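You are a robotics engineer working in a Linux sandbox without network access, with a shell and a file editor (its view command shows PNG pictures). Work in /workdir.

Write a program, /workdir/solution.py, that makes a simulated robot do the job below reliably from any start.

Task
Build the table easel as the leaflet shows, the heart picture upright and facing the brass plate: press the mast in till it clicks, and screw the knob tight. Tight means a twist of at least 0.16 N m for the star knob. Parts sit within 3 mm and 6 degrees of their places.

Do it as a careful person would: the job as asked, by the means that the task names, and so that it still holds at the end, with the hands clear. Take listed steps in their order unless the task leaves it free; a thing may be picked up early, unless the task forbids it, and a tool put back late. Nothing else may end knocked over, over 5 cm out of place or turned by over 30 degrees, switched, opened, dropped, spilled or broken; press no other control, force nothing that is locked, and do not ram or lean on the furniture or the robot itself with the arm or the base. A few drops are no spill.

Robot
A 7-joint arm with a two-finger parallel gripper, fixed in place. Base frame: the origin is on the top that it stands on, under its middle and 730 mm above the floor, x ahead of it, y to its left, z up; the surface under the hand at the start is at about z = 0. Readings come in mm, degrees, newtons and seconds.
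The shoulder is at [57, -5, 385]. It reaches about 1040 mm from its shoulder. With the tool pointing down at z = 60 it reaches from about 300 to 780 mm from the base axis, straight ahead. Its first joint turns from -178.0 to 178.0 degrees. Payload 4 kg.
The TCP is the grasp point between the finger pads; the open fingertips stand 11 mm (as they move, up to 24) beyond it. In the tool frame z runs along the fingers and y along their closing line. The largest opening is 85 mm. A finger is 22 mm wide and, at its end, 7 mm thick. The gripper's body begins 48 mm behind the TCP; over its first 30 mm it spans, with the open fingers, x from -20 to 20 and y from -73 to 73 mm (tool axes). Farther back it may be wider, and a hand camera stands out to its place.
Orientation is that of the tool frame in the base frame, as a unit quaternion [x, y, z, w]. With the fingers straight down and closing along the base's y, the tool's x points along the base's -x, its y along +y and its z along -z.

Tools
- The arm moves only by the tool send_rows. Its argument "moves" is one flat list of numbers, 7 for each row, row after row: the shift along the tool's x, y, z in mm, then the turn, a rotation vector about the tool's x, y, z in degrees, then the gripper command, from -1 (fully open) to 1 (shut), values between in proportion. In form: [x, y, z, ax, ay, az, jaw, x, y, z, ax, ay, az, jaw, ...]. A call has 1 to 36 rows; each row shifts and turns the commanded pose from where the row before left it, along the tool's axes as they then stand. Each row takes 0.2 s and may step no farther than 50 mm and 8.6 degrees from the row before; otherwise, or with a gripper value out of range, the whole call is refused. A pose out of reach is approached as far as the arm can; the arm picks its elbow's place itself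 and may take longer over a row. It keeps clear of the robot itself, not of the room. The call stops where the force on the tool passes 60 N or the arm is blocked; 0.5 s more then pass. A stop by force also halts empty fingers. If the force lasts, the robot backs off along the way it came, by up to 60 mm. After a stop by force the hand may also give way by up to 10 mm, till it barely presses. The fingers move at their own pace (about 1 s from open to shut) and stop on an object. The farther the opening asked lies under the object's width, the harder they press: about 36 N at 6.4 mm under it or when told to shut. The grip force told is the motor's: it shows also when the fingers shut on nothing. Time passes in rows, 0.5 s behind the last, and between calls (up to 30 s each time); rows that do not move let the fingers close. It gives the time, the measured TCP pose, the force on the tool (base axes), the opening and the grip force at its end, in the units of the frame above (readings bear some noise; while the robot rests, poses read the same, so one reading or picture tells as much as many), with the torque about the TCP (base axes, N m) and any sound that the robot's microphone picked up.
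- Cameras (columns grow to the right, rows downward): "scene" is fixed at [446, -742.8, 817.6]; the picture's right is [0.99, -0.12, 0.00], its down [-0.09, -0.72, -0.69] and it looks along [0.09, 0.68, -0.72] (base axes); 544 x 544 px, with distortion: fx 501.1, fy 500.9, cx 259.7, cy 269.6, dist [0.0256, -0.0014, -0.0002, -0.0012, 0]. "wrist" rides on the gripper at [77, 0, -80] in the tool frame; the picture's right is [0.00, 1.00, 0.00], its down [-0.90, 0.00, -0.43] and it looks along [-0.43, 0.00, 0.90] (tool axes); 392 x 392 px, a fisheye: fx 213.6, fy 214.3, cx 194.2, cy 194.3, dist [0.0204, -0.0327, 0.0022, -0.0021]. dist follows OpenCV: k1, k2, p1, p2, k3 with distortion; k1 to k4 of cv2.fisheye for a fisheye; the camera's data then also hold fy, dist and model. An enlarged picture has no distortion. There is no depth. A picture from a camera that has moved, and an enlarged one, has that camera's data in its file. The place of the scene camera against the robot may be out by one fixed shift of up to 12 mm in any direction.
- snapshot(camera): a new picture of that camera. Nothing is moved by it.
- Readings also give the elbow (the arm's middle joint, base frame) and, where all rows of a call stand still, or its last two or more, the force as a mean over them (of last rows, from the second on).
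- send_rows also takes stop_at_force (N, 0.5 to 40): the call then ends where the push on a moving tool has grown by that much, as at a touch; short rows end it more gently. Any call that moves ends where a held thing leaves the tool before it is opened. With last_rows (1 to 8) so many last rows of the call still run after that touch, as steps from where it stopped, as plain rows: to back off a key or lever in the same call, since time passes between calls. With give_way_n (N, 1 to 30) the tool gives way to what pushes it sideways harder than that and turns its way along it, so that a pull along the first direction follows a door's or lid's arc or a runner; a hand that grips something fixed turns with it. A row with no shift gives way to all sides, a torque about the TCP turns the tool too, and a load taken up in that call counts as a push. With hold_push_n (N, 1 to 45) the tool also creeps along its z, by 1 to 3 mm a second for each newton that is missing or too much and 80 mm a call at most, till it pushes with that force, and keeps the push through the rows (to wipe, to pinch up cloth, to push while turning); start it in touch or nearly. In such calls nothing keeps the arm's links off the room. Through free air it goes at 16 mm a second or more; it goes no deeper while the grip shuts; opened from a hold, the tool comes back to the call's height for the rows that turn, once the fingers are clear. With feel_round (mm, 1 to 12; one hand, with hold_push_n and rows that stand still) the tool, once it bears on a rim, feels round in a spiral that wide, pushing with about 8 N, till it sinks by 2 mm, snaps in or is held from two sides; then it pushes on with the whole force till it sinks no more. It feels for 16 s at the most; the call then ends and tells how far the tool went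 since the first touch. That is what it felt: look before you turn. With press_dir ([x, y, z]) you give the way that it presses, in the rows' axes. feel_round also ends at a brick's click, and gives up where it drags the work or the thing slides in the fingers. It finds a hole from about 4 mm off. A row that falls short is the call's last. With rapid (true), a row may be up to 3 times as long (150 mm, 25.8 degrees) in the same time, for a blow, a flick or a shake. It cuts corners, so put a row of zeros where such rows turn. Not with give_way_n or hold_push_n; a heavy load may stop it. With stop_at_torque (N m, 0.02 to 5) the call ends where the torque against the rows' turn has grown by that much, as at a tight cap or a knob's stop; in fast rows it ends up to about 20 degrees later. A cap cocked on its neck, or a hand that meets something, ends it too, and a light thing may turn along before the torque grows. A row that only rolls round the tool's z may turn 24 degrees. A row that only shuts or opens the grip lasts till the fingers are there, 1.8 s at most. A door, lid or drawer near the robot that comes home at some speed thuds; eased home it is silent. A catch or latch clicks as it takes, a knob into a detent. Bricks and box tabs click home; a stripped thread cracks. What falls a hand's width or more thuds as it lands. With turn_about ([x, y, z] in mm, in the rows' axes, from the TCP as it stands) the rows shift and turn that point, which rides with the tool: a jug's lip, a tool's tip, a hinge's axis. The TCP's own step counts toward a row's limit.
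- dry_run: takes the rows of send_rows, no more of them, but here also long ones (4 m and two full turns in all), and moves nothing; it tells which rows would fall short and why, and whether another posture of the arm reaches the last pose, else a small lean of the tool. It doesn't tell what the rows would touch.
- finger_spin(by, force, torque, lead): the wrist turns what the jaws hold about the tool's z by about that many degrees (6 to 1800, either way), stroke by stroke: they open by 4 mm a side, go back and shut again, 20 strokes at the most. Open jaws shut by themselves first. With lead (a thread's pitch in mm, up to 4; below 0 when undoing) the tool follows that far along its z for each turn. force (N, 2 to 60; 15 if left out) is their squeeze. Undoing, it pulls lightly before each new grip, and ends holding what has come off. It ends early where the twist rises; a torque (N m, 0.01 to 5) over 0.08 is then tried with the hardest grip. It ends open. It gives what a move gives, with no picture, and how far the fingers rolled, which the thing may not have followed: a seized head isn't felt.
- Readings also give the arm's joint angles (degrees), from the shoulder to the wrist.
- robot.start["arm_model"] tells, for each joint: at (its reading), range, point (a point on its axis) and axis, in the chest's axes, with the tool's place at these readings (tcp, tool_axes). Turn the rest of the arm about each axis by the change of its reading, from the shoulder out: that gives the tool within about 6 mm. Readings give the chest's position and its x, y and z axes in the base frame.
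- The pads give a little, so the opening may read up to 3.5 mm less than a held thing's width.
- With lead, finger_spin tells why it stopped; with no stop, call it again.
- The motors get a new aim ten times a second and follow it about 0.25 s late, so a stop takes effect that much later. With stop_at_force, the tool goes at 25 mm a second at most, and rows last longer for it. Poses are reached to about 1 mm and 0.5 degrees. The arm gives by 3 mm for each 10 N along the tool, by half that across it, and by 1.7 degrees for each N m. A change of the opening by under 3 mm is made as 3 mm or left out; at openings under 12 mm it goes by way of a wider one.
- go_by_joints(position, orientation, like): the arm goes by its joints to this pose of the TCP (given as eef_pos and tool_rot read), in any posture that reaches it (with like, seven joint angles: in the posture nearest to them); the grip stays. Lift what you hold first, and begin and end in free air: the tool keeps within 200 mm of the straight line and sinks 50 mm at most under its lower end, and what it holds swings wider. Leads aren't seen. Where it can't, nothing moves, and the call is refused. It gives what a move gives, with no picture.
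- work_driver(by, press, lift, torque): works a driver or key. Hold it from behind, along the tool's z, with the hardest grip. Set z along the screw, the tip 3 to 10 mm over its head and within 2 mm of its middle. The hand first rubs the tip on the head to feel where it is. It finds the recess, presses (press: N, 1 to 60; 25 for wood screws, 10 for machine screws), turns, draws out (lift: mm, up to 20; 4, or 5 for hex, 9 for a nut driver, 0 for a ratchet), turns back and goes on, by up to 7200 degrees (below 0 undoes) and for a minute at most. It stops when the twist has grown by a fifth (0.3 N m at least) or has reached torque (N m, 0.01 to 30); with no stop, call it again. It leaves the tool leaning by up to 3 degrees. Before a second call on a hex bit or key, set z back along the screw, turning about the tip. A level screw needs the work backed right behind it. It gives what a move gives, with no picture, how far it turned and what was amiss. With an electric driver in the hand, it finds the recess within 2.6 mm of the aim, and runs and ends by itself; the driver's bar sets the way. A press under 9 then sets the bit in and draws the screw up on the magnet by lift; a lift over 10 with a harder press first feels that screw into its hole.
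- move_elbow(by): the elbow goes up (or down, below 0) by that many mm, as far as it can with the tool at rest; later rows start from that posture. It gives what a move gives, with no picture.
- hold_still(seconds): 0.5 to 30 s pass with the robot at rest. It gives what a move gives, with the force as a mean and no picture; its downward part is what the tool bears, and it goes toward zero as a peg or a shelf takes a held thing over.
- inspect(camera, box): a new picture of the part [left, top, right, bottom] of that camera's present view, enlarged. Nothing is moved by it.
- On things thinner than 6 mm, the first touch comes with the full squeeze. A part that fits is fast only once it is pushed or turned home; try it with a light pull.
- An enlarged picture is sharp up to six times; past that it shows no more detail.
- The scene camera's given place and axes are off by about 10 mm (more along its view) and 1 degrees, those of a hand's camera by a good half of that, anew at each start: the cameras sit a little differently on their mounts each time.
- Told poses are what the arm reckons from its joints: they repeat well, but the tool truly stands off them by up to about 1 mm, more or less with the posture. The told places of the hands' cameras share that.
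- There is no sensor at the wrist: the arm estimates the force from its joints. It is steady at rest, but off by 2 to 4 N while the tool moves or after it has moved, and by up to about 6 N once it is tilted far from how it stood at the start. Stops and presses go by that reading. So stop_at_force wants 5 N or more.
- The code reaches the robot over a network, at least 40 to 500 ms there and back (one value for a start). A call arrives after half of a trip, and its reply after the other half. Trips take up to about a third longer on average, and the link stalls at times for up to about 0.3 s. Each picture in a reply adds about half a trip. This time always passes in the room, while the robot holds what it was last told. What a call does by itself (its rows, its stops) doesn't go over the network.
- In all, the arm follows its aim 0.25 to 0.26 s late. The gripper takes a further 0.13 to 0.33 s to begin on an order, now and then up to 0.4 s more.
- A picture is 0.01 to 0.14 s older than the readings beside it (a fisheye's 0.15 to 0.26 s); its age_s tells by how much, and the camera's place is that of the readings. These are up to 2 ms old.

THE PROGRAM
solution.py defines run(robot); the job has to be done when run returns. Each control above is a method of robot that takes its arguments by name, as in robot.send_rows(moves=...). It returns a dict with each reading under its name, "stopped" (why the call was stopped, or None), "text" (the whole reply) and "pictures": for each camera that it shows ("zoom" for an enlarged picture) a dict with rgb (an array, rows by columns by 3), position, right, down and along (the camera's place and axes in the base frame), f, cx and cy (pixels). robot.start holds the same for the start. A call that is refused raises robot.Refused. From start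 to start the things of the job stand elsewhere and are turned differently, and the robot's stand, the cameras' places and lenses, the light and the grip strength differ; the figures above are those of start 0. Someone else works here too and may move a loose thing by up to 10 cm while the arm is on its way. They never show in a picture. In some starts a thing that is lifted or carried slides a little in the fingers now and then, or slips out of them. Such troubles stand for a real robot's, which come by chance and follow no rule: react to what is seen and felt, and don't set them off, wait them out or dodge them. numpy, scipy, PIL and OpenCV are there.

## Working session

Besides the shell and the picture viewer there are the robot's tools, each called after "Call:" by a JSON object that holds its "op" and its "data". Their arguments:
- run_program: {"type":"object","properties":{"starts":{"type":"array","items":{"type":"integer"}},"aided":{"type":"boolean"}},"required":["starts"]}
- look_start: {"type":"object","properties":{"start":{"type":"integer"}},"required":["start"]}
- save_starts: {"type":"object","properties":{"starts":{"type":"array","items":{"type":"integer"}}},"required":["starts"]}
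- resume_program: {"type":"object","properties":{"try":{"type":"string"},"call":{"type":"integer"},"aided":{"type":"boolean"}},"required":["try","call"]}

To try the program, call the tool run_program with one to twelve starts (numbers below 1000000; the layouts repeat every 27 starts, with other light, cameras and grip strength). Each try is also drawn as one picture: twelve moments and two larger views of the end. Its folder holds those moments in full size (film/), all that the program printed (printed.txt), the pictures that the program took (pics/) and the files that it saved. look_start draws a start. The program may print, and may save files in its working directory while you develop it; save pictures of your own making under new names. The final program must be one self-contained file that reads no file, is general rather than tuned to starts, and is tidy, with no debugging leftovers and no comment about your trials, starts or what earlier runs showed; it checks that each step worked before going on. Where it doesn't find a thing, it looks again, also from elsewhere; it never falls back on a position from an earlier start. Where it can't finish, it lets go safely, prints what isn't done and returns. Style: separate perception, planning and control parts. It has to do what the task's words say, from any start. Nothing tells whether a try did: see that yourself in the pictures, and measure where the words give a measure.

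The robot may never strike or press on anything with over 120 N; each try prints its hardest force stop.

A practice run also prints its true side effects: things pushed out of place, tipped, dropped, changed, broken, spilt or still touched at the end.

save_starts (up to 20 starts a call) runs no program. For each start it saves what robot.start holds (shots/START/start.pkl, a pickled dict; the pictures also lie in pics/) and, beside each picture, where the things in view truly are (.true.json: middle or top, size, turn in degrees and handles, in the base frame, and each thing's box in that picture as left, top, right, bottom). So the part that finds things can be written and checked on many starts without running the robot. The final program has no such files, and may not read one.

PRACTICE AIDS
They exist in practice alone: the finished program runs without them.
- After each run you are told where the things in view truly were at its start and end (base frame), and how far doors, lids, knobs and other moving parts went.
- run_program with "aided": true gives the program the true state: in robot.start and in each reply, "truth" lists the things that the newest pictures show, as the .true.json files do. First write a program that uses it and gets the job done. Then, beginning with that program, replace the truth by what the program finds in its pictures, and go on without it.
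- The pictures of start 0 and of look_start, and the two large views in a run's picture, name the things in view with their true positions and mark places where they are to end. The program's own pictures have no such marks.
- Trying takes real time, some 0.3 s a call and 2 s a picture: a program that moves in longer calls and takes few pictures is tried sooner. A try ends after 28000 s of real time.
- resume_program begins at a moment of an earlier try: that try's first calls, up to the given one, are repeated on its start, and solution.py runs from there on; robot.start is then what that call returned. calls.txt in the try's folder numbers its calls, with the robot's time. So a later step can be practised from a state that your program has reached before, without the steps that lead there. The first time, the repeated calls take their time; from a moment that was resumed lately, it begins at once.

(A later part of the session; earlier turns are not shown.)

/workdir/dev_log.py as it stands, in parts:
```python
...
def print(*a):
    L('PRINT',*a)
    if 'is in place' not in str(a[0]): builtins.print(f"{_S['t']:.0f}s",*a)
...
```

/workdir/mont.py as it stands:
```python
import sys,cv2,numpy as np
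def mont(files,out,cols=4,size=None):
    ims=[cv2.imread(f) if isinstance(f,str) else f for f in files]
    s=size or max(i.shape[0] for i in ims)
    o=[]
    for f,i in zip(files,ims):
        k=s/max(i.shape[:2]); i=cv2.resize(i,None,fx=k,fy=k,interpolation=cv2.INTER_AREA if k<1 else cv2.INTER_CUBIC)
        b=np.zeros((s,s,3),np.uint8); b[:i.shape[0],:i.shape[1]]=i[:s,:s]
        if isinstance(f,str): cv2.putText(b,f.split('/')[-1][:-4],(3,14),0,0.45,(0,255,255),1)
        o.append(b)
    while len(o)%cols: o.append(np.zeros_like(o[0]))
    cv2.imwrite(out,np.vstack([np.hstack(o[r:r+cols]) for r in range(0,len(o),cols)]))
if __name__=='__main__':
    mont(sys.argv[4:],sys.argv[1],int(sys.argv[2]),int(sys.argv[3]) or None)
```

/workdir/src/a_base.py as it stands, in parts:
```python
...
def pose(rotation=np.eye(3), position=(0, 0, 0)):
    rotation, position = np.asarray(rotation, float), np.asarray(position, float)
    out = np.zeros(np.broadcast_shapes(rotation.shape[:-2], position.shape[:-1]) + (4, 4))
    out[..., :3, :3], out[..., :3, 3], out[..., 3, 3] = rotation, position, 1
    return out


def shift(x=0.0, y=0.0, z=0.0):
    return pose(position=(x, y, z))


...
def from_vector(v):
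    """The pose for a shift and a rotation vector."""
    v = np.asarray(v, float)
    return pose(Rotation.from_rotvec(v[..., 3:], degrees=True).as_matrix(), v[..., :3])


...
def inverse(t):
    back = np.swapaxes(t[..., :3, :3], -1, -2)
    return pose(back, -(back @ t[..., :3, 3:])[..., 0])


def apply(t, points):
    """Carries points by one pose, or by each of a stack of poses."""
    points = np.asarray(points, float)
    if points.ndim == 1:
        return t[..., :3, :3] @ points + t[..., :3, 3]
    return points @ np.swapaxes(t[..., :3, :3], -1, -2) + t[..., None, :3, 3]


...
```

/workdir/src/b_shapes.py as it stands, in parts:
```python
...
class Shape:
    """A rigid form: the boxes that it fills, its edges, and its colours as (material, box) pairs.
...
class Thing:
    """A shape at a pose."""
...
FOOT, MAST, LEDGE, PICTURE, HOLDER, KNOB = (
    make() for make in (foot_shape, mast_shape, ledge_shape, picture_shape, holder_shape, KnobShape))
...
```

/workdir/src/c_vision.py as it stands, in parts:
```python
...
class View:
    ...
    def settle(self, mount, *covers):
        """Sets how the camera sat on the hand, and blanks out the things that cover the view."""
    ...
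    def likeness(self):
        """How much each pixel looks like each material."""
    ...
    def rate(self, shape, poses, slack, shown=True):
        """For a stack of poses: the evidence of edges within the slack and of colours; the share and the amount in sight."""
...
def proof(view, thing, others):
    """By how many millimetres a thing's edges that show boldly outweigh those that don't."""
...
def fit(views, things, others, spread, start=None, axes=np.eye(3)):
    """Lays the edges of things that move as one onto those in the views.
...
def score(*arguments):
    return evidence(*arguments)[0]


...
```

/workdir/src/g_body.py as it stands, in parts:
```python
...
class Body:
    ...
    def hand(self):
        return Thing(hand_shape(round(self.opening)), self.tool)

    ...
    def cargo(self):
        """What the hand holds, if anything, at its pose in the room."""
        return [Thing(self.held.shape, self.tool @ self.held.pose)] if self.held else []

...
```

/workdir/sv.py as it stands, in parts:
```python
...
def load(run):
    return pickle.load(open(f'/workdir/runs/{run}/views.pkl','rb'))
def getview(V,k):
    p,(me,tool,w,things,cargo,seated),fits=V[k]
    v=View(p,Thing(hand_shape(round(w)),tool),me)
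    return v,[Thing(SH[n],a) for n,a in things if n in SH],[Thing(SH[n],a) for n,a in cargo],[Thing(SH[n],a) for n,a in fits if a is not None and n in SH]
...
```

```bash
cd /workdir && cat src/i_job.py; cat build.py dev_log.py dev_cfg.py dev_drop.py dev_noscrew.py
```

```text
class Builder:
    """Does the steps of the leaflet."""

    TRIES = 10
    DITHER = ((0, 0), (0, 0), (1.2, 0), (-1.2, 0), (0, 1.2), (0, -1.2))
    CIRCLES = (0.8, 1.4, 2.0)
    LEAD, TIGHT_HEIGHT, TORQUE, SPINS = 1.25, 194, 0.28, 4

    def __init__(self, robot):
        self.body = Body(robot)
        self.scene, self.eyes = self.body.scene, Eyes(self.body)
        self.misses, self.blocks, self.unloaded, self.origin = 0, 0, np.zeros(3), None

    def build(self):
        body = self.body
        body.line(shift(z=max(0, 350 - body.tool[2, 3])) @ body.tool)
        self.eyes.take_stock()
        for shape in STEPS:
            self.mount(shape)
            print(f"The {shape.name} is in place.")

    def mount(self, shape):
        """Works on a part until it sits in its place."""
        self.misses, lost, placed = 0, shape not in self.scene.parts, False
        for _ in range(self.TRIES):
            try:
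                if lost:
                    self.eyes.recover(shape)
                    lost = placed = False
                if not (placed or self.body.held):
                    self.pick(shape)
                placed = placed or self.bring(shape)
                if placed:
                    if shape is KNOB:
                        self.tighten()
                    return self.scene.seated.append(shape)
            except Setback as setback:
                print(f"The {shape.name}: {setback}.")
                lost = isinstance(setback, Lost) or not (self.body.held or shape in self.scene.parts)
                self.blocks += isinstance(setback, (Blocked, Gone))
                if self.blocks > 2:
                    break
        raise Setback(f"the {shape.name} could not be fitted")

    def approach(self, shape):
        """Brings the open hand before a part; gives the path to take it on, the width to grip and the fingers' play."""
        body, scene, looked = self.body, self.scene, False
        grasp = planned_for = None
        for _ in range(7):
            handling, thing = Handling(scene, shape), scene.parts[shape]
            if grasp is None or max(gap(planned_for, thing.pose)) > 5:
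                grasp, planned_for = handling.grasp(thing.pose, body.tool), thing.pose
            if grasp is None and looked:
                if shape is not PICTURE or abs(thing.pose[2, 1]) < 0.5:
                    raise Setback("there is no way to take it")
                self.stand_picture_up()
            elif grasp is None:
                self.eyes.go_and_see(thing.middle, 260)
            else:
                tool, width, play = grasp
                path = handling.path(thing.pose, tool, handling.lift())
                if looked and body.near(path[0]):
                    return path, width, play
                with self.trying(path[1]):
                    body.travel(path)
                body.grip(width + play)
            if self.eyes.look(shape) is None:
                self.eyes.recover(shape)
                grasp = None
            looked = True
        raise Setback("it keeps showing elsewhere")

    def stand_picture_up(self):
        """Pushes the picture, which lies flat, to the foot and tips it up against that."""
        body, scene = self.body, self.scene
        for _ in range(8):
            move = Righting(scene).next_move()
            if move is None:
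                raise Setback("it lies flat, with no room to tip it up")
            path, opening, after = move
            body.travel(path)
            body.grip(opening)
            if not body.line(path[1], stop_at_force=8):
                scene.place(PICTURE, after)
                body.line(path[2], 30, **({} if len(path) > 4 else {"stop_at_force": 8}))
                if len(path) > 4:
                    body.follow(path[3:-1])
            body.line(shift(z=50) @ body.aim, 60)
            if abs(scene.parts[PICTURE].pose[2, 1]) < 0.5:
                return self.eyes.look_at_face()
            self.eyes.go_and_see(scene.parts[PICTURE].middle, 300)
            if self.eyes.look(PICTURE) is None:
                raise Lost("it doesn't show where it was pushed to")
        raise Setback("it still lies flat")

    @contextlib.contextmanager
    def trying(self, grip):
        """Notes a grip if it fails, so that the next try favours another."""
        try:
            yield
        except Setback:
            self.scene.failed_grips.append(grip)
            raise

    def close_on(self, back, on, width, play):
        """Moves the open fingers round a part and shuts them on it."""
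        body = self.body
        body.grip(width + play)
        body.line(back)
        body.line(on, stop_at_force=12)
        if gap(body.tool, on)[0] > 3.5:
            body.line(back, 100)
            raise Setback("the hand met something on the way to it")
        body.grip(0)
        if not -4 < body.opening - width < 3:
            body.grip(width + play)
            body.line(back, 100)
            raise Setback("the fingers didn't shut on it")

    def pick(self, shape):
        body = self.body
        (back, on, raised), width, play = self.approach(shape)
        with self.trying(on):
            self.close_on(back, on, width, play)
        self.unloaded, self.origin = body.force, self.scene.parts.pop(shape).pose
        body.held, body.held_width = Thing(shape, between_pads(shape, inverse(body.tool) @ self.origin)), width
        if body.line(raised, stop_at_force=14) or not self.eyes.look_in_hand():
            body.line(on, stop_at_force=14)
            self.let_go(play)
            raise Setback("it didn't come away as it should")

    def bring(self, shape):
        """Puts the held part in its seat or, if its grasp doesn't suit that, on a free spot; tells whether it sits."""
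        body, scene, looked = self.body, self.scene, False
        for _ in range(5):
            handling, tool = Handling(scene, shape), inverse(body.held.pose)
            goal, final = handling.destination(tool, body.held_width, body.tool, self.misses > 2)
            if goal is None:
                goal = self.origin
                scene.failed_grips.append(goal @ tool)
            rise = handling.hover(goal) if final else handling.lift()
            path = handling.path(goal, tool, rise, handling.twist * final)[::-1]
            if looked and body.near(path[0]):
                break
            body.travel(path)
            self.eyes.look_in_hand()
            looked = not final or self.eyes.look_at_easel() is not None
            if not looked:
                self.eyes.recover(FOOT)
        else:
            raise Setback("its place keeps showing elsewhere")
        play = np.clip(handling.play(goal, tool, body.held_width, rise, held=True), 9, 24)
        if not final:
            body.line(shift(z=8) @ body.holding_at(goal), 40)
            self.set_down(play)
            self.misses = 0
            return False
        if not self.insert(shape, goal @ shift(*self.DITHER[self.misses % len(self.DITHER)])):
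            self.misses += 1
            self.ease()
            body.line(pose(position=rise) @ body.holding_at(goal), 25)
            raise Setback("it didn't go home")
        self.let_go(play)
        if shape is not KNOB and not self.eyes.sits(shape, STEPS[shape].seat) and shape is not MAST:
            raise Setback("it doesn't show in its place")
        return True

    def set_down(self, play):
        """Lowers the held part until it bears on something, and lets go."""
        body = self.body
        self.unloaded = body.force
        drop = min(body.cargo[0].corners[:, 2].min() + 25, apply(body.tool, body.hand.shape.points)[:, 2].min())
        body.line(shift(z=self.scene.table - drop) @ body.aim, 12, stop_at_force=5)
        self.let_go(play)

    def offset(self, goal):
        """Where the held part is, in the frame of its goal."""
        return apply(inverse(goal), self.body.cargo[0].pose[:3, 3])

    def insert(self, shape, goal):
        """Takes the held part down along the goal's z axis; tells whether it went home."""
        body, step, slack = self.body, STEPS[shape], 4.5 if shape in (MAST, PICTURE, KNOB) else 2.5
        body.line(body.holding_at(goal @ shift(z=step.entry + 4)), 40)
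        self.unloaded = body.force
        if step.neck and not self.coax(goal, step.neck):
            return False
        self.slide_down(goal, slack)
        if not -6 < self.offset(goal)[2] < slack:
            return False
        return self.press_home(goal) if shape is MAST else self.start_thread(goal) if shape is KNOB else True

    def coax(self, goal, neck):
        """Circles the held part down through the neck of its fit, ever wider; tells whether it got through."""
        body, way = self.body, np.arange(1, 37) / 36
        for radius in self.CIRCLES:
            if body.line(body.holding_at(goal @ shift(z=neck + 2.5)), 12, stop_at_force=8):
                self.eyes.look_in_hand()
                return False
            out = radius * np.minimum(1, 9 * np.minimum(way, 1 - way))
            helix = np.c_[out * np.cos(9 * np.pi * way), out * np.sin(9 * np.pi * way), neck + 2.5 - 7 * way]
            body.follow(body.holding_at(goal @ pose(position=helix)))
            self.eyes.look_in_hand()
            if self.offset(goal)[2] < neck - 2:
                return True
            body.line(shift(z=7) @ body.aim, 20)
        return False

    def slide_down(self, goal, slack):
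        """Lowers the held part until it bears; where it sticks too high, it yields to the side push and goes on."""
        body, aside, checks, off = self.body, np.zeros(2), 0, self.offset(goal)
        while checks < 3:
            before = off[2]
            body.line(body.holding_at(goal @ shift(*aside, -8)), stop_at_force=6 + 1.5 * checks)
            if abs(self.offset(goal)[2]) >= slack:
                self.eyes.look_in_hand()
            off = self.offset(goal)
            if off[2] < slack:
                break
            checks += off[2] > before - 3
            aside = off[:2] + np.clip(0.1 * (body.force - self.unloaded) @ goal[:3, :2], -0.5, 0.5)
            body.line(body.holding_at(goal @ shift(*aside, off[2] + 2)), 20)

    def press_home(self, goal):
        """Presses the mast down; tells whether its catch clicked."""
        body = self.body
        for force in (22, 14, 14):
            if not body.reading.get("heard"):
                body.line(pose(position=-10 * goal[:3, 2]) @ body.aim, 8, stop_at_force=force)
        return bool(body.reading.get("heard"))

    def start_thread(self, goal):
        """Gives the knob a first twist on its stud; tells whether it then holds against a light pull."""
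        body = self.body
        level = body.aim
        twisted = goal @ turn(Z, Handling.TWIST) @ inverse(goal) @ level
        body.line(shift(z=-1.2) @ twisted)
        self.unloaded = body.force
        body.line(shift(z=3) @ twisted, 10)
        holds = body.aim[2, 3] - body.tool[2, 3] > 1.5
        body.line(twisted, 10)
        self.unloaded = body.force
        return holds

    def tighten(self):
        """Takes the knob on its stud squarely and turns it down until it is tight."""
        body, scene, stud = self.body, self.scene, STEPS[KNOB].seat[:2, 3]
        self.eyes.sits(KNOB, shift(*stud, scene.parts[KNOB].pose[2, 3] - scene.table))
        knob = levelled(scene.seat(KNOB), scene.parts[KNOB].pose[2, 3])
        path = Handling(scene, KNOB).turning(knob, body.tool)
        body.travel(path)
        self.close_on(*path, 32, 14)
        spins = (body.call("finger_spin", by=900, force=15, torque=self.TORQUE, lead=self.LEAD) for _ in range(self.SPINS))
        tight = any("torque asked" in (reply["stopped"] or "") for reply in spins)
        self.let_go(20)
        if not self.eyes.sits(KNOB, shift(*stud, self.TIGHT_HEIGHT)) or not tight:
            raise Setback("it isn't down and tight")

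    def ease(self, keep=2):
        """Takes the push off the part, but for so many newtons."""
        body = self.body
        if body.force[2] - self.unloaded[2] > keep + 2:
            body.line(shift(z=body.tool[2, 3] - body.aim[2, 3] - 0.3 * keep) @ body.aim, 20)

    def let_go(self, play):
        body = self.body
        if body.held:
            self.ease()
            self.scene.parts[body.held.shape], body.held = body.cargo[0], None
        body.grip(body.held_width + play)
        body.line(body.aim @ shift(z=-Handling.BACK), 100)

    def finish(self):
        """Puts down whatever is still held, and takes the hand clear."""
        body = self.body
        try:
            if body.held:
                handling, tool = Handling(self.scene, body.held.shape), inverse(body.held.pose)
                spot = handling.stopover(tool, body.held_width, body.tool, True)[0]
                body.travel(handling.path(self.origin if spot is None else spot, tool, handling.lift())[::-1])
                self.set_down(14)
            for _, free, _ in self.scene.exits(body.tool, body.posture, body.load):
                if self.scene.room(apply(free, body.load)) > 45:
                    body.line(free)
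                    break
        except Setback as setback:
            print(f"Clearing the hand: {setback}.")


def run(robot):
    builder = Builder(robot)
    try:
        builder.build()
    except Exception as trouble:
        missing = ", ".join(shape.name for shape in STEPS if shape not in builder.scene.seated)
        print(f"Giving up: {trouble}. Not done: {missing}.")
    builder.finish()
import glob,sys
s=''.join(open(f).read() for f in sorted(glob.glob('/workdir/src/[a-y]_*.py')))
for f in sys.argv[1:]: s+='\n\n'+open(f).read()
open('/workdir/solution.py','w').write(s); compile(s,'s','exec'); print(len(s.splitlines()),'lines')
# ---- development wrapper ----
import pickle,time,os,traceback,builtins
np.set_printoptions(precision=1,suppress=True,linewidth=200)
_L=open('log.txt','w'); _S={'truth':{},'views':[],'t':0}
SCREW=globals().get('SCREW',True)
NM={'foot':'easel foot','mast':'easel mast','ledge':'easel ledge','picture':'heart picture','top holder':'top holder','star knob':'star knob'}
def L(*a): builtins.print(f"{_S['t']:5.0f}",*a,file=_L,flush=True)
def print(*a):
    L('PRINT',*a)
    if 'is in place' not in str(a[0]): builtins.print(f"{_S['t']:.0f}s",*a)
def err(shape,at):
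    t=_S['truth'].get(NM.get(shape.name))
    if t is None or at is None: return ''
    return f"err {apply(at,shape.middle)-t['centre']} yaw {(azimuth(at[:3,0])-t['yaw']+180/shape.turns)%(360/shape.turns)-180/shape.turns:.1f} tilt {angle(at[:3,2],Z):.1f}/{t['tilt']}"
_search=search
def search(views,shape,*a,**k):
    t0=time.process_time(); m,at=_search(views,shape,*a,**k)
    if len(a)>6 and a[6]==0: return m,at
    if shape is LEAFLET: L('leaflet',[t['centre']+[t['yaw']] for n,t in _S['truth'].items() if 'leaf' in n],azimuth(at[:3,0]))
    L(f"  search {shape.name} n={len(views)} v{len(_S['views'])-1} {m:.2f}",None if at is None else apply(at,shape.middle),err(shape,at),f"{time.process_time()-t0:.0f}s"); _S['views'][-1][2].append((shape.name,at)); return m,at
_me=true_mount
def true_mount(*a):
    r=_me(*a); L('  mount',to_vector(inverse(a[0])@r[0]),'misfit',round(r[2],1),err(FOOT,r[1])); return r
def wrap(cls,name,after):
    f=getattr(cls,name)
    def g(s,*a,**k):
        pre=(s.body.held.pose if getattr(getattr(s,'body',None),'held',None) else None); r=f(s,*a,**k); after(s,a,r,pre); return r
    setattr(cls,name,g)
def _w(s,a,r,pre): _S['views'].append(({'rgb':r.rgb.astype('u1'),'f':r.lens[0,0],'cx':r.lens[0,2],'cy':r.lens[1,2]},(s.mount,s.body.tool,s.body.opening,[(t.shape.name,t.pose) for t in s.scene.things()],[(t.shape.name,t.pose) for t in s.body.cargo],([h.name for h in s.scene.seated],dict(_S['truth']))),[])); _S['v']=r
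wrap(Eyes,'window',_w)
def _h(s,a,r,pre):
    c=s.body.cargo[0]; P=pose(position=apply(pre,c.shape.middle)); _S['views'][-1][2].append((c.shape.name,c.pose))
    L(f"  in hand v{len(_S['views'])-1}",to_vector(inverse(P)@s.body.held.pose@inverse(pre)@P),f"{score([_S['v']],c.shape,c.pose[None],.3)[0]:.2f}",err(c.shape,c.pose))
wrap(Eyes,'look_in_hand',_h)
def _e(s,a,r,pre):
    F=s.scene.parts[FOOT].pose; _S['views'][-1][2][:]=[(h.name,s.scene.parts[h].pose) for h in [FOOT]+s.scene.seated]
    L(f"  easel v{len(_S['views'])-1} {score([_S['v']],s.scene.easel().shape,F[None],.5,s.body.cargo)[0]:.2f}",err(FOOT,F),*[f"{h.name} {to_vector(inverse(F@STEPS[h].seat)@s.scene.parts[h].pose)}" for h in s.scene.seated])
wrap(Eyes,'look_at_easel',_e)
def _s(s,a,r,pre):
    p=s.scene.parts[a[0]].pose; _S['views'][-1][2].append((a[0].name,p))
    L(f"  sits v{len(_S['views'])-1}",r,to_vector(inverse(s.scene.parts[FOOT].pose@a[1])@p),f"{score([_S['v']],a[0],p[None],.3,s.scene.things(a[0]))[0]:.2f}",err(a[0],p))
wrap(Eyes,'sits',_s)
wrap(Handling,'grasp',lambda s,a,r,p:L('GRASP none') if r is None else L('GRASP',s.shape.name,apply(r[0],Z*(fingertip(r[1])-8)),f"lean {angle((a[0]@r[0])[:3,2],-Z):.0f} w{r[1]} +{r[2]}"))
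wrap(Righting,'next_move',lambda s,a,r,p:L('MOVE none') if r is None else L('MOVE',len(r.path),r.path[1,:3,3],r.path[2,:3,3],r.path[-2,:3,3],f"lean {angle(r.path[0,:3,2],-Z):.0f} w{r.opening}",apply(r.after,PICTURE.middle)))
def _f(s,a,r,pre):
    p=s.scene.parts[PICTURE].pose; L('  face',p[:3,2],p[:3,1],err(PICTURE,p),_S['truth'].get('easel foot',{}).get('centre'),_S['truth'].get('picture board',{}).get('centre'))
wrap(Eyes,'look_at_face',_f)
_lw=Scene.low_way
def low_way(s,tool,posture,path,load,middle):
    t0=time.process_time(); w=_lw(s,tool,posture,path,load,middle)
    if w is not None: _S['q']=s.arm.track(posture,w[None])[0][0,-1]
    L('    low none' if w is None else f"    low {len(w)} z {np.median(apply(w,middle)[:,2]):.0f} q {_S['q'].round()}",f"{time.process_time()-t0:.0f}s"); return w
Scene.low_way=low_way
_tv=Body.travel
def travel(s,path):
    _S['q']=None; _tv(s,path)
    if _S['q'] is not None: L('    arrived dq',(s.posture-_S['q']).round())
Body.travel=travel
_ww=which_way
def which_way(v,t,o,f):
    r=_ww(v,t,o,f); L('  way',np.array([proof(v,Thing(t.shape,a),o) for a in t.pose@LIKES[t.shape]]).round(),'FLIP' if gap(r,t.pose)[1]>45 else ''); return r
wrap(Handling,'destination',lambda s,a,r,p:L('DEST',None if r[0] is None else r[0][:3,3],r[1]))
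_line=Body.line
def line(s,goal,speed=200,**k):
    d=gap(s.tool,goal)[0]
    try: return _line(s,goal,speed,**k)
    finally:
      if 0<k.get('stop_at_force',0)<12 or s.reading['stopped'] or s.reading.get('heard') or gap(s.tool,goal)[0]>1.8 or np.abs(s.force).max()>5 or speed==10: L(f"    line {d:.0f}",float(k.get('stop_at_force',0)) or '','off',(s.tool-goal)[:3,3],f"{gap(s.tool,goal)[1]:.1f} F",s.force,'STOP' if 'as much as' in (s.reading['stopped'] or '') else s.reading['stopped'] or '',s.reading.get('heard') or '')
Body.line=line
_follow=Body.follow
def follow(s,path,**k):
    r=_follow(s,path,**k)
    if len(path)==24 or len(path)==36 and gap(path[0],path[-1])[0]<9: L("    helix off",(s.tool-path[-1])[:3,3],'F',s.force,s.reading['stopped'] or '',s.reading.get('heard') or '')
    return r
Body.follow=follow
_build=Builder.build
def build(s):
    try: _build(s)
    except Setback: raise
    except Exception: L(traceback.format_exc()); builtins.print(traceback.format_exc()[-500:]); raise
Builder.build=build
if not SCREW:
    Builder.TIGHT_HEIGHT=201.3; _call=Body.call
    def _c(s,control,**a):
        if control!='finger_spin': return _call(s,control,**a)
        return {'stopped':'torque asked'}
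    Body.call=_c
_run=run
def run(robot):
    class R:
        Refused=robot.Refused; start=robot.start
        def __getattr__(s,k):
            def f(**a):
                try: r=getattr(robot,k)(**a)
                except robot.Refused as e: L('    REFUSED',k,e); raise
                _S['t']=r.get('clock',_S['t'])
                if _S['t']>globals().get('CAP',1400): raise KeyboardInterrupt('cap')
                for t in r.get('truth',[]): _S['truth'][t['name']]=t
                if k=='go_by_joints': L('    swing',np.array(r['eef_pos']).round(),np.array(r['joint angles']).round(),'dq',np.abs(np.array(r['joint angles'])-a['like']).max().round(),r['stopped'] or '',r.get('heard') or '')
                elif k=='finger_spin': L('    spin',r['eef_pos'],r['stopped'],'|',' '.join(l for l in r['text'].splitlines() if 'roll' in l)[:250])
                elif k=='send_rows' and not any(a['moves'][:6]) and (a['moves'][6]==1 or r.get('heard')): L('    grip',r['gripper_width'],r['grasp_force'],r['contact_force'],r.get('heard') or '')
                return r
            return f
    try: _run(R())
    except KeyboardInterrupt: builtins.print('CAP')
    except Exception: L(traceback.format_exc()); builtins.print(traceback.format_exc()[-500:])
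    pickle.dump(_S['views'],open('views.pkl','wb'))
DROPS={'picture':2}; STOP_AT='top holder'
# ---- development: lets go of parts on the way, to exercise the recovery ----
_D={'rng':None,'left':None}
_swing=Body.swing
def swing(s,posture,splits=2):
    if _D['rng'] is None: _D['rng']=np.random.default_rng(int(s.robot.start['pictures']['scene']['rgb'].sum())); _D['left']=dict(DROPS)
    if s.held and _D['left'].get(s.held.shape.name,0)>0:
        _D['left'][s.held.shape.name]-=1; f=_D['rng'].uniform(-.25,1)
        if f>0.03: _swing(s,s.posture+f*(posture-s.posture))
        L('DROP',s.held.shape.name,round(f,2),s.cargo[0].middle)
        s.robot.send_rows(moves=[0.]*6+[1-2*min(85,s.held_width+10)/85]); s.rows([np.zeros(6)])
    return _swing(s,posture,splits)
Body.swing=swing
_mount=Builder.mount
def mount(s,shape):
    if shape.name==globals().get('STOP_AT'): raise Setback('stop')
    return _mount(s,shape)
Builder.mount=mount
SCREW=False
```

```bash
cd /workdir && nproc && cat sv.py lg.sh ed.py && echo ---- && cat t12.py && echo ---- && cat reg.py && echo ---- && cat t19.py && ls runs 2>/dev/null | head; ls
```

```text
2
# usage: sv.py RUN_START v1 v2 ... -> v/sv.png
import sys
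from lib import *
SH={s.name:s for s in (FOOT,MAST,LEDGE,PICTURE,HOLDER,KNOB,LEAFLET,MAT,*RACKS.values())}
def load(run):
    return pickle.load(open(f'/workdir/runs/{run}/views.pkl','rb'))
def getview(V,k):
    p,(me,tool,w,things,cargo,seated),fits=V[k]
    v=View(p,Thing(hand_shape(round(w)),tool),me)
    return v,[Thing(SH[n],a) for n,a in things if n in SH],[Thing(SH[n],a) for n,a in cargo],[Thing(SH[n],a) for n,a in fits if a is not None and n in SH]
if __name__=='__main__':
    V=load(sys.argv[1]); ims=[]
    for a in sys.argv[2:]:
        raw=a.endswith('r'); k=int(a.rstrip('r'))
        v,things,cargo,fits=getview(V,k)
        im=draw(v,[] if raw else fits,640/v.size,cargo)
        cv2.putText(im,a,(5,20),0,.7,(0,0,255),2); ims.append(im)
    n=min(3,len(ims)); 
    while len(ims)%n: ims.append(ims[0]*0)
    cv2.imwrite('v/sv.png',np.vstack([np.hstack(ims[i:i+n]) for i in range(0,len(ims),n)]))
def getscene(run,k):
    V=load(run); p,(me,tool,w,things,cargo,seated),fits=V[k]; S=dict(SH,wall=WALL,pedestal=PEDESTAL.shape)
    sc=Scene(Arm(pickle.load(open(f'/workdir/shots/{int(run.split("start")[1])%27}/start.pkl','rb')))); sc.fixed=[]
    for n,a in things:
        if S[n] in STEPS or S[n] is FOOT: sc.parts[S[n]]=Thing(S[n],a)
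        else: sc.fixed.append(Thing(S[n],a))
    sc.seated=[S[n] for n in seated[0]]; sc.table=sc.parts[FOOT].pose[2,3]
    return sc,tool,w,[Thing(S[n],a) for n,a in cargo]
#!/bin/bash
# lg.sh RUN_START [from-pattern]
sed -n "/${2:-.}/,\$p" /workdir/runs/$1/log.txt | sed 's/  */ /g; s/\[ /[/g; s/ \]/]/g' | cut -c1-${W:-150}
def sub(f,a,b,n=1):
    p=f'/workdir/{f}'; s=open(p).read(); assert s.count(a)>=1,(f,a); assert n==0 or s.count(a)==n,(f,a,s.count(a)); open(p,'w').write(s.replace(a,b))
def subdef(f,start,end,b):
    p=f'/workdir/{f}'; s=open(p).read(); assert s.count(start)==1,(f,start,s.count(start)); i=s.index(start); j=s.index(end,i+len(start)) if end else len(s); open(p,'w').write(s[:i]+b+s[j:])
----
from sv import *
import re
for run in sorted(glob.glob('runs/01[679]_*')):
    run=run[5:]
    try: V=load(run)
    except Exception: continue
    log=open(f'runs/{run}/log.txt').read(); held=None; o=''
    for k in map(int,re.findall(r'in hand v(\d+)',log)):
        v,things,cargo,fits=getview(V,k)
        if cargo[0].shape is not KNOB: continue
        t=V[k][1][5][1]['star knob']; v.settle(V[k][1][0])
        if held is None: held=inverse(v.hand.pose)@cargo[0].pose
        p=v.hand.pose@between_pads(KNOB,held)
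        m,at=find_held(v,Thing(KNOB,p)); held=inverse(v.hand.pose)@at
        e=(apply(at,KNOB.middle)-t['centre'])@v.hand.pose[:3,:3]; d=(apply(at,KNOB.middle)-apply(p,KNOB.middle))@v.hand.pose[:3,:3]
        o+=f" | {k} {m:.2f} e{e.round(1)} d{d[[0,2]].round(1)} t{angle(at[:3,2],Z):.0f}/{t['tilt']}"
        if o.count('|')>1: break
    if o: print(run[:3],run[9:],o.replace('  ',' '))
----
# regression on stored close looks and in-hand views
from sv import *
import re,collections
NM={'foot':'easel foot','mast':'easel mast','ledge':'easel ledge','picture':'heart picture','top holder':'top holder','star knob':'star knob'}
R=collections.defaultdict(list)
for run in sys.argv[2:]:
    run=run.replace('runs/','').rstrip('/'); V=load(run); log=open(f'runs/{run}/log.txt').read()
    jobs=[('hand',None,int(m)) for m in re.findall(r'in hand v(\d+)',log)]+[('look',n,int(m)) for n,m in re.findall(r'search ([a-z ]+) n=1 v(\d+)',log)]
    for kind,n,k in jobs:
        v,things,cargo,fits=getview(V,k)
        c=cargo[0] if kind=='hand' else next((t for t in things if t.shape.name==n),None)
        if c is None or c.shape is FOOT or not re.search(sys.argv[1],c.shape.name+kind): continue
        t=V[k][1][5][1][NM[c.shape.name]]; sh=c.shape; p=c.pose
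        if sh is PICTURE and t['tilt']<20 and abs((azimuth(p[:3,0])-t['yaw']+180)%360-180)>90: p=p@turn(Z,180)
        if kind=='hand':
            v.settle(V[k][1][0]); m,at=find_held(v,Thing(sh,v.hand.pose@between_pads(sh,inverse(v.hand.pose)@p)))
        else:
            sc=Scene(None); sc.fixed=[x for x in things if x.shape not in STEPS]; sc.table=0.6
            rest=min(RESTS[sh],key=lambda r: angle(r[2,:3],p[2,:3]))
            m,at=search([v],sh,[rest],sc.ground,apply(p,sh.middle),50,[p],[x for x in things if x.shape is not sh],5,turned_from(sh,p))
        if at is None: continue
        e=apply(at,sh.middle)-t['centre']-(0,0,.6); te=abs(angle(at[:3,2],Z)-t['tilt']); ye=abs((azimuth(at[:3,0])-t['yaw']+180/sh.turns)%(360/sh.turns)-180/sh.turns)
        R[sh.name,kind].append((m,np.linalg.norm(e),te,ye))
        if (np.linalg.norm(e)>2.8 or te>2 or (ye>3 and sh is not KNOB)) and t['tilt']<20: print(run,kind,sh.name,k,f'{m:.2f}',e,f"{angle(at[:3,2],Z):.1f}/{t['tilt']} {ye:.0f}")
for k,r in sorted(R.items()):
    r=np.array(r); print(k,len(r),'merit min/med',r[:,0].min().round(2),np.median(r[:,0]).round(2),'med',np.median(r[:,1:],0),'p90',np.percentile(r[:,1:],90,axis=0))
----
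# offline: low ways for the carries of earlier runs
from sv import *
for run in sys.argv[1:]:
    V=load(run); seen=set(); out=[]
    for k,v in enumerate(V):
        cargo=v[1][4]
        if not cargo or cargo[0][0] in seen: continue
        seen.add(cargo[0][0]); sc,tool,w,(c,)=getscene(run,k); held=Thing(c.shape,inverse(tool)@c.pose); t=inverse(held.pose)
        H=Handling(sc,c.shape); goal,final=H.destination(t,w,tool,False)
        path=H.path(goal,t,H.hover(goal) if final else H.lift(),H.twist*final)[::-1]
        load_=np.vstack([hand_shape(round(w)).points,apply(held.pose,c.shape.points)]); q=sc.arm.reach(tool[None,None])[0][0,0]
        t0=time.process_time(); way=sc.low_way(tool,q,path,load_,held.middle)
        out.append(f"{c.shape.name[:4]}:"+('NONE' if way is None else f"{len(way)}/z{np.median(apply(way,held.middle)[:,2]):.0f}")+f"/{time.process_time()-t0:.0f}s")
    print(run,*out,flush=True)
002_start0
004_start0
005_start11
006_start0
007_start0
008_start0
009_start0
010_start13
010_start14
010_start15
D.pkl
D2.pkl
D3.pkl
build.py
cal.py
dev_cfg.py
dev_drop.py
dev_exp.py
dev_log.py
dev_motion.py
dev_noscrew.py
dev_phys.py
dev_resume.py
dev_survey.py
dev_t.py
dev_track.py
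dims.py
dims2.py
dims3.py
e1.py
e2.py
ed.py
explore_common.py
fake.py
hand_view.py
lay.py
lg.sh
lib.py
mont.py
pics
reg.py
runs
shots
solution.py
solution_dev017.py
src
src_021
start0
sv.py
t.py
t10.py
t11.py
t12.py
t13.py
t13.sh
t14.py
t15.py
t16.py
t17.py
t18.py
t19.py
t2.py
t3.py
t4.py
t5.py
t6.py
t7.py
t8.py
t9.py
v
```

```bash
cd /workdir && export OMP_NUM_THREADS=1 OPENBLAS_NUM_THREADS=1 && cat lib.py | head -30; python3 build.py; ls -d runs/02[123]*; (time python3 reg.py 'hand' runs/021_start44 runs/021_start49 runs/021_start50 runs/021_start29 runs/023_start40 runs/023_start36 > /tmp/r1.txt 2>&1 &) ; time python3 reg.py 'look' runs/021_start44 runs/021_start49 runs/021_start50 runs/021_start29 runs/023_start40 runs/023_start36 runs/023_start41; cat /tmp/r1.txt
```

```text
import glob,pickle,sys,time
for f in sorted(glob.glob('/workdir/src/[a-y]_*.py')): exec(compile(open(f).read(),f,'exec'))
from mont import mont
np.set_printoptions(precision=2,suppress=True,linewidth=170)
NAMES={'easel foot':FOOT,'easel mast':MAST,'easel ledge':LEDGE,'heart picture':PICTURE,'top holder':HOLDER,'star knob':KNOB}
def truepose(t):
    n=t['name']; T=shift(*t['centre'])@turn(Z,t['yaw'])
    if 'leaflet' in n: return T@shift(0,-95,-t['centre'][2])@LEAFLET_LEAN
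    if 'board' in n: return T@shift(0,0,-t['centre'][2])
    return T@shift(*-NAMES[n].middle)
def draw(view,things,k=1.0,others=(),col=(0,255,0)):
    im=cv2.resize((255*(view.rgb[:,:,::-1]/255.)**.8*(0.5+0.5*view.open[...,None])).astype('u1'),None,fx=k,fy=k,interpolation=cv2.INTER_CUBIC)
    for t in things:
        if not t.shape.edges: continue
        P=apply(t.pose,along(np.array(t.shape.edges),4/view.project(t.middle)[1].clip(.2,8))[0]); P=P[~hidden(view,list(things)+list(others),P)]
        for p in view.project(P)[0]:
            if np.abs(p).max()<2000: cv2.circle(im,tuple(np.round(((p+.5)*k-.5)*16).astype(int)),8,col,-1,cv2.LINE_AA,4)
    return im
2077 lines
runs/021_start29
runs/021_start30
runs/021_start31
runs/021_start32
runs/021_start35
runs/021_start44
runs/021_start49
runs/021_start50
runs/022_start35
runs/023_start36
runs/023_start37
runs/023_start38
runs/023_start40
runs/023_start41
runs/023_start42
runs/023_start43
runs/023_start45
023_start40 look ledge 33 0.09 [ 22.33 -32.27  56.26] 90.0/7 48
023_start40 look ledge 35 0.54 [1.16 0.91 0.62] 177.5/7 180
023_start40 look ledge 76 0.17 [-973.    200.92  746.99] 90.0/0 150
023_start40 look ledge 99 0.19 [-978.47  193.39  747.  ] 90.0/0 150
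023_start40 look ledge 100 0.17 [-977.74  194.23  746.98] 90.0/0 150
023_start40 look ledge 101 0.18 [-973.67  199.97  747.  ] 90.0/0 150
023_start40 look ledge 102 0.18 [-969.26  204.83  751.7 ] 86.1/0 149
023_start40 look ledge 125 0.16 [-983.37  187.39  746.99] 90.0/0 150
023_start40 look ledge 148 0.17 [-973.76  196.92  742.51] 86.6/0 150
023_start40 look ledge 171 0.15 [-973.73  200.02  747.  ] 90.0/0 150
023_start40 look ledge 194 0.19 [-978.58  192.38  747.  ] 90.0/0 149
023_start40 look ledge 217 0.15 [-973.79  199.99  746.99] 90.0/0 150
023_start40 look ledge 240 0.15 [-974.11  200.03  746.98] 90.0/0 150
023_start40 look ledge 241 0.13 [-966.68  210.4   746.97] 90.0/0 150
023_start40 look ledge 264 0.19 [-975.81  197.37  747.  ] 90.0/0 150
023_start40 look ledge 265 0.16 [-971.48  203.34  746.97] 90.0/0 150
023_start40 look ledge 288 0.03 [-695.82  398.04  729.98] 0.0/0 20
023_start40 look ledge 331 0.18 [-942.15  244.31  747.  ] 90.0/0 149
023_start40 look ledge 332 0.14 [-973.68  200.18  747.01] 90.0/0 150
023_start40 look ledge 375 0.20 [-974.22  199.53  746.99] 90.0/0 150
023_start40 look ledge 376 0.18 [-973.72  200.08  746.99] 90.0/0 150
023_start40 look ledge 377 0.15 [-973.74  201.42  747.  ] 90.0/0 150
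023_start40 look ledge 400 0.19 [-980.45  190.12  746.99] 90.0/0 150
023_start40 look ledge 401 0.19 [-973.8  199.4  747. ] 90.0/0 149
023_start40 look ledge 424 0.16 [-973.3   200.79  746.98] 90.0/0 150
023_start40 look ledge 447 0.18 [-980.75  190.05  746.99] 90.0/0 150
023_start40 look ledge 448 0.18 [-952.    230.16  746.99] 90.0/0 150
023_start40 look ledge 471 0.16 [-973.39  199.87  746.98] 90.0/0 150
023_start36 look ledge 23 0.06 [-113.2    83.34   -0.03] 0.0/0 8
023_start36 look ledge 25 0.59 [-0.51  1.73 -0.57] 180.0/0 180
023_start41 look ledge 37 0.47 [0.09 0.75 0.17] 180.0/0 179
023_start41 look ledge 77 0.14 [-38.69 -47.29  40.23] 84.1/16 4
023_start41 look ledge 79 0.36 [ -4.62 -47.11  -0.71] 82.0/16 180
023_start41 look ledge 80 0.21 [ -5.66 -43.04  -2.12] 90.0/16 176
023_start41 look ledge 81 0.28 [ -7.64 -42.39  -2.01] 90.0/16 180
('ledge', 'look') 98 merit min/med 0.03 0.37 med [  1.03   0.07 113.09] p90 [1243.6    90.    149.74]
('mast', 'look') 7 merit min/med 0.44 0.53 med [1.28 0.07 0.18] p90 [1.85 0.33 0.51]
('picture', 'look') 8 merit min/med 0.35 0.5 med [1.55 0.21 0.39] p90 [2.33 0.96 0.69]
('star knob', 'look') 4 merit min/med 0.44 0.54 med [1.53 0.01 0.91] p90 [2.04 0.02 1.27]
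('top holder', 'look') 5 merit min/med 0.43 0.53 med [0.82 0.02 0.16] p90 [1.15 0.04 0.38]
021_start44 hand picture 39 0.38 [ 0.16  1.81 -3.86] 3.1/2 0
023_start40 hand ledge 30 0.22 [-11.22  -0.8  -38.11] 38.3/6 0
023_start40 hand ledge 36 0.44 [-0.56  1.17 -0.49] 171.9/7 180
023_start36 hand ledge 26 0.31 [0.28 2.47 1.3 ] 178.4/0 180
('ledge', 'hand') 29 merit min/med 0.17 0.44 med [1.02 0.31 0.35] p90 [  1.91 167.62 179.62]
('mast', 'hand') 18 merit min/med 0.3 0.41 med [1.21 0.41 0.19] p90 [1.64 0.81 0.56]
('picture', 'hand') 12 merit min/med 0.26 0.4 med [1.61 0.23 0.22] p90 [2.71 0.5  0.45]
('star knob', 'hand') 9 merit min/med 0.38 0.48 med [1.26 0.34 0.34] p90 [1.81 1.69 0.73]
('top holder', 'hand') 13 merit min/med 0.31 0.47 med [1.48 0.33 0.29] p90 [1.82 0.73 0.35]
real	0m30.871s
user	0m29.981s
sys	0m0.363s

real	1m58.613s
user	1m57.841s
sys	0m1.652s
```

```bash
cd /workdir && export OMP_NUM_THREADS=1 OPENBLAS_NUM_THREADS=1 && W=170 ./lg.sh 023_start40 "GRASP ledge" | head -24; python3 sv.py 023_start40 29 30 30r
```

```text
 137 GRASP ledge [50. 0. 12.] lean 15 w52.8 +32
 156 swing [479. -95. 115.] [-15. 48. 0. 94. -4. 52. -9.] dq 0.0 
 159 search ledge n=1 v19 0.58 [412. -60.8 18.1] err [0. 0.2 0.1] yaw 0.0 tilt 0.1/0 1s
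 159 GRASP ledge [50. 0. 12.] lean 15 w52.8 +32
 172 grip 53.0 38.6 [0.1, -0.3, 1.0] 
 175 in hand v20 [-0.3 0.8 0.3 -0. -0. -0.1] 0.49 err [-0.4 -0.6 0.5] yaw -0.2 tilt 0.4/0
 175 DEST [629.3 74. 52.1] True
 185 PRINT The ledge: it slipped out of the fingers.
 188 swing [437. -63. 332.] [-10. 15. -1. 104. 0. 62. 9.] dq 1.0 
 189 search ledge n=1 v21 0.50 [434. -69.9 17.8] err [0. 0.1 -0.2] yaw 0.6 tilt 0.0/0 2s
 189 GRASP ledge [40. 0. 14.] lean 22 w52.8 +32
 202 swing [503. -103. 112.] [-16. 56. 0. 79. -4. 68. -7.] dq 1.0 
 204 search ledge n=1 v22 0.57 [434. -70.1 18.] err [-0. -0.1 0.] yaw 0.4 tilt 0.0/0 1s
 204 GRASP ledge [40. 0. 14.] lean 23 w52.8 +32
 220 grip 52.7 39.4 [1.2, -0.1, -0.1] 
 223 in hand v23 [-0.2 0.3 0.1 0. -0. 0.] 0.49 err [-0.2 -0.2 -0.4] yaw 0.6 tilt 0.2/0
 223 DEST [629.3 74. 52.1] True
 230 swing [517. -38. 175.] [0. 44. -13. 95. 34. 59. 40.] dq 91.0 the held thing left the tool; the commanded pose is now the measured one 
 232 PRINT The ledge: it slipped out of the fingers.
 235 swing [520. -63. 333.] [-8. 25. -1. 89. 0. 67. 68.] dq 1.0 
 236 search ledge n=1 v24 0.46 [463.6 61.6 8.7] err [-0.4 0.6 -0.3] yaw -0.1 tilt 180.0/180 2s
 236 GRASP ledge [0. 0. 6.] lean 15 w52.8 +32
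 255 swing [480. 81. 105.] [18. 48. 3. 97. 8. 47. -152.] dq 3.0 
 258 search ledge n=1 v25 0.60 [463.9 61.6 8.8] err [-0.1 0.6 -0.2] yaw 0.2 tilt 180.0/180 1s
```

View /workdir/v/sv.png

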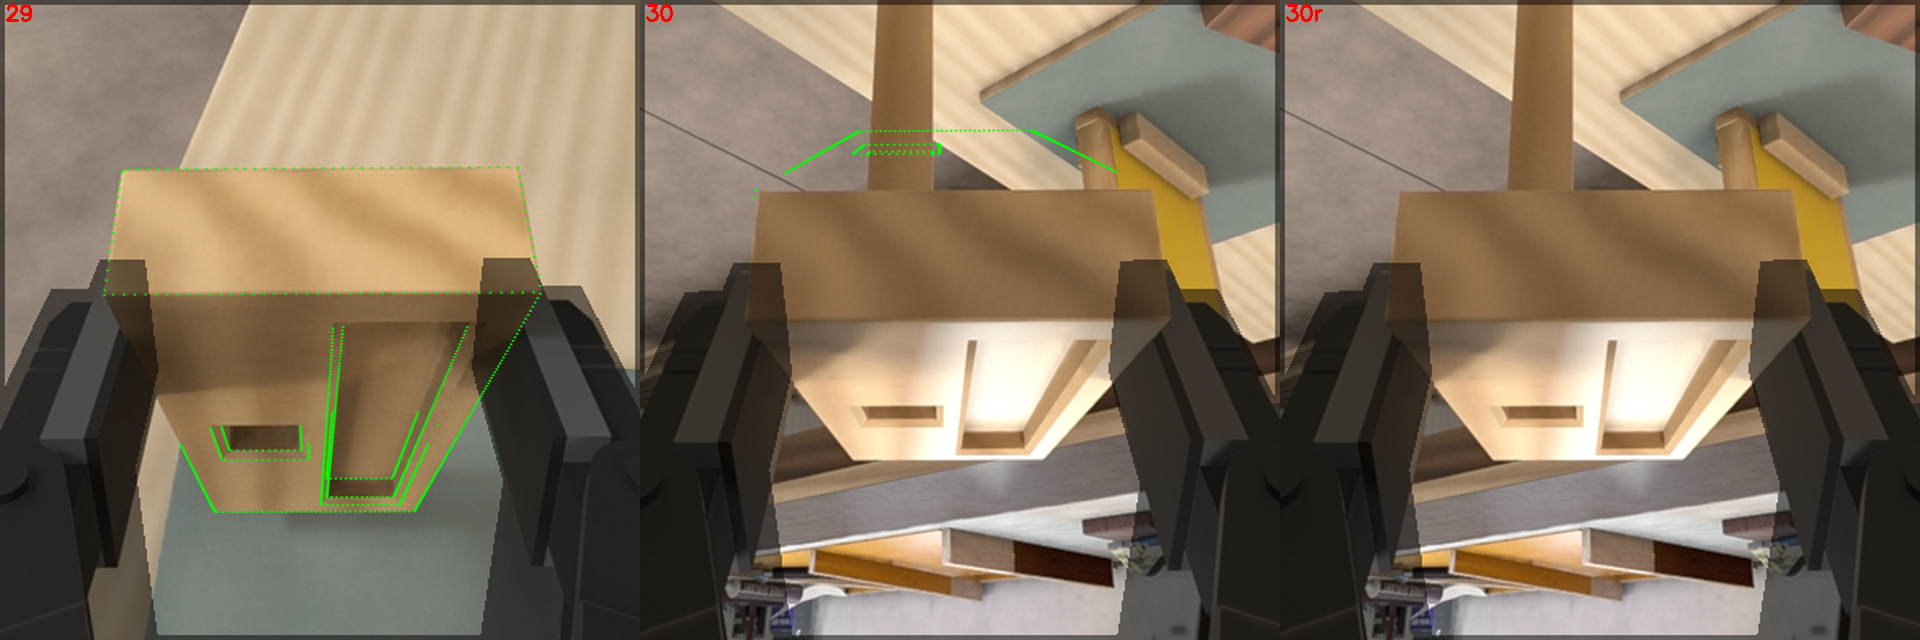

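```bash
cd /workdir && export OMP_NUM_THREADS=1 OPENBLAS_NUM_THREADS=1 && cat > t20.py <<'E'
from sv import *
V=load('023_start40'); v,things,cargo,fits=getview(V,30); v.settle(V[30][1][0])
c=cargo[0]; print(V[30][1][5][1]['easel ledge'], c.middle)
pads=v.hand.pose@shift(z=v.hand.shape.high[2]-8)
fingers=[Thing(Shape("pads", v.hand.shape.boxes[[0, 1, 4, 5]]), v.hand.pose)]
for sw in range(-12,13,2):
    p=pads@from_vector([0,0,0,0,sw,0])@inverse(pads)@c.pose
    p=fit([v],[Thing(LEDGE,p)],fingers,(1.5, 0.4, 1.5, 0.06, 1.5, 0.06),axes=v.hand.pose[:3,:3])[0]
    print(sw,apply(p,LEDGE.middle),v.rate(LEDGE,p[None],.3)[:,0],score([v],LEDGE,p[None],.3,fingers),proof(v,Thing(LEDGE,p),fingers).round())
p=fits[0].pose; print('false',v.rate(LEDGE,p[None],.3)[:,0],proof(v,Thing(LEDGE,p),fingers))
print(v.rgb[[300,330,380],[180,200,220]] if v.size>400 else v.size, v.size)
s=v.size/640
for x,y in ((200,350),(260,380),(300,430),(400,380),(450,420),(300,250)): print(x,y,v.rgb[int(y*s),int(x*s)],v.likeness[0,int(y*s),int(x*s)])
E
python3 t20.py
```

```text
{'name': 'easel ledge', 'centre': [631.0, 74.0, 226.0], 'size': [140.0, 53.0, 18.0], 'yaw': -176.0, 'tilt': 6, 'foot_top_z': [209.0, 242.0]} [627.22  74.23 232.49]
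-12 [628.31  74.3  240.85] [-0.01  0.72  1.   45.2 ] [-0.01] -299.0
-10 [628.37  74.25 239.92] [-0.02  0.67  1.   42.68] [-0.01] -105.0
-8 [628.25  74.07 238.2 ] [-0.03  0.35  1.   42.36] [-0.01] -145.0
-6 [628.98  74.48 236.55] [-0.02  0.35  1.   41.8 ] [-0.01] -151.0
-4 [629.06  74.33 235.36] [ 0.11  0.41  1.   36.79] [0.06] -33.0
-2 [628.28  74.08 233.72] [ 0.08  0.41  1.   35.86] [0.04] -4.0
0 [627.13  73.81 232.52] [ 0.08  0.4   1.   35.07] [0.04] -20.0
2 [626.53  74.01 230.59] [ 0.04  0.4   1.   34.07] [0.02] -87.0
4 [629.51  74.25 229.51] [ 0.21  0.59  1.   32.2 ] [0.13] 138.0
6 [630.24  74.36 225.83] [ 0.65  0.44  1.   31.1 ] [0.34] 393.0
8 [630.23  74.36 225.83] [ 0.65  0.44  1.   31.09] [0.34] 393.0
10 [625.78  74.04 225.33] [ 0.07  0.46  1.   29.77] [0.04] 44.0
12 [625.35  74.07 223.92] [-0.1   0.67  1.   10.97] [-0.07] -62.0
false [ 0.49  0.67  1.   10.96] 11.960056179293275
392 392
200 350 [104  84  66] 0.1831
260 380 [226 179 131] 0.8804
300 430 [255 255 241] 0.0
400 380 [255 252 223] 0.0
450 420 [118  91  65] 0.869
300 250 [125  91  57] 1.0
```

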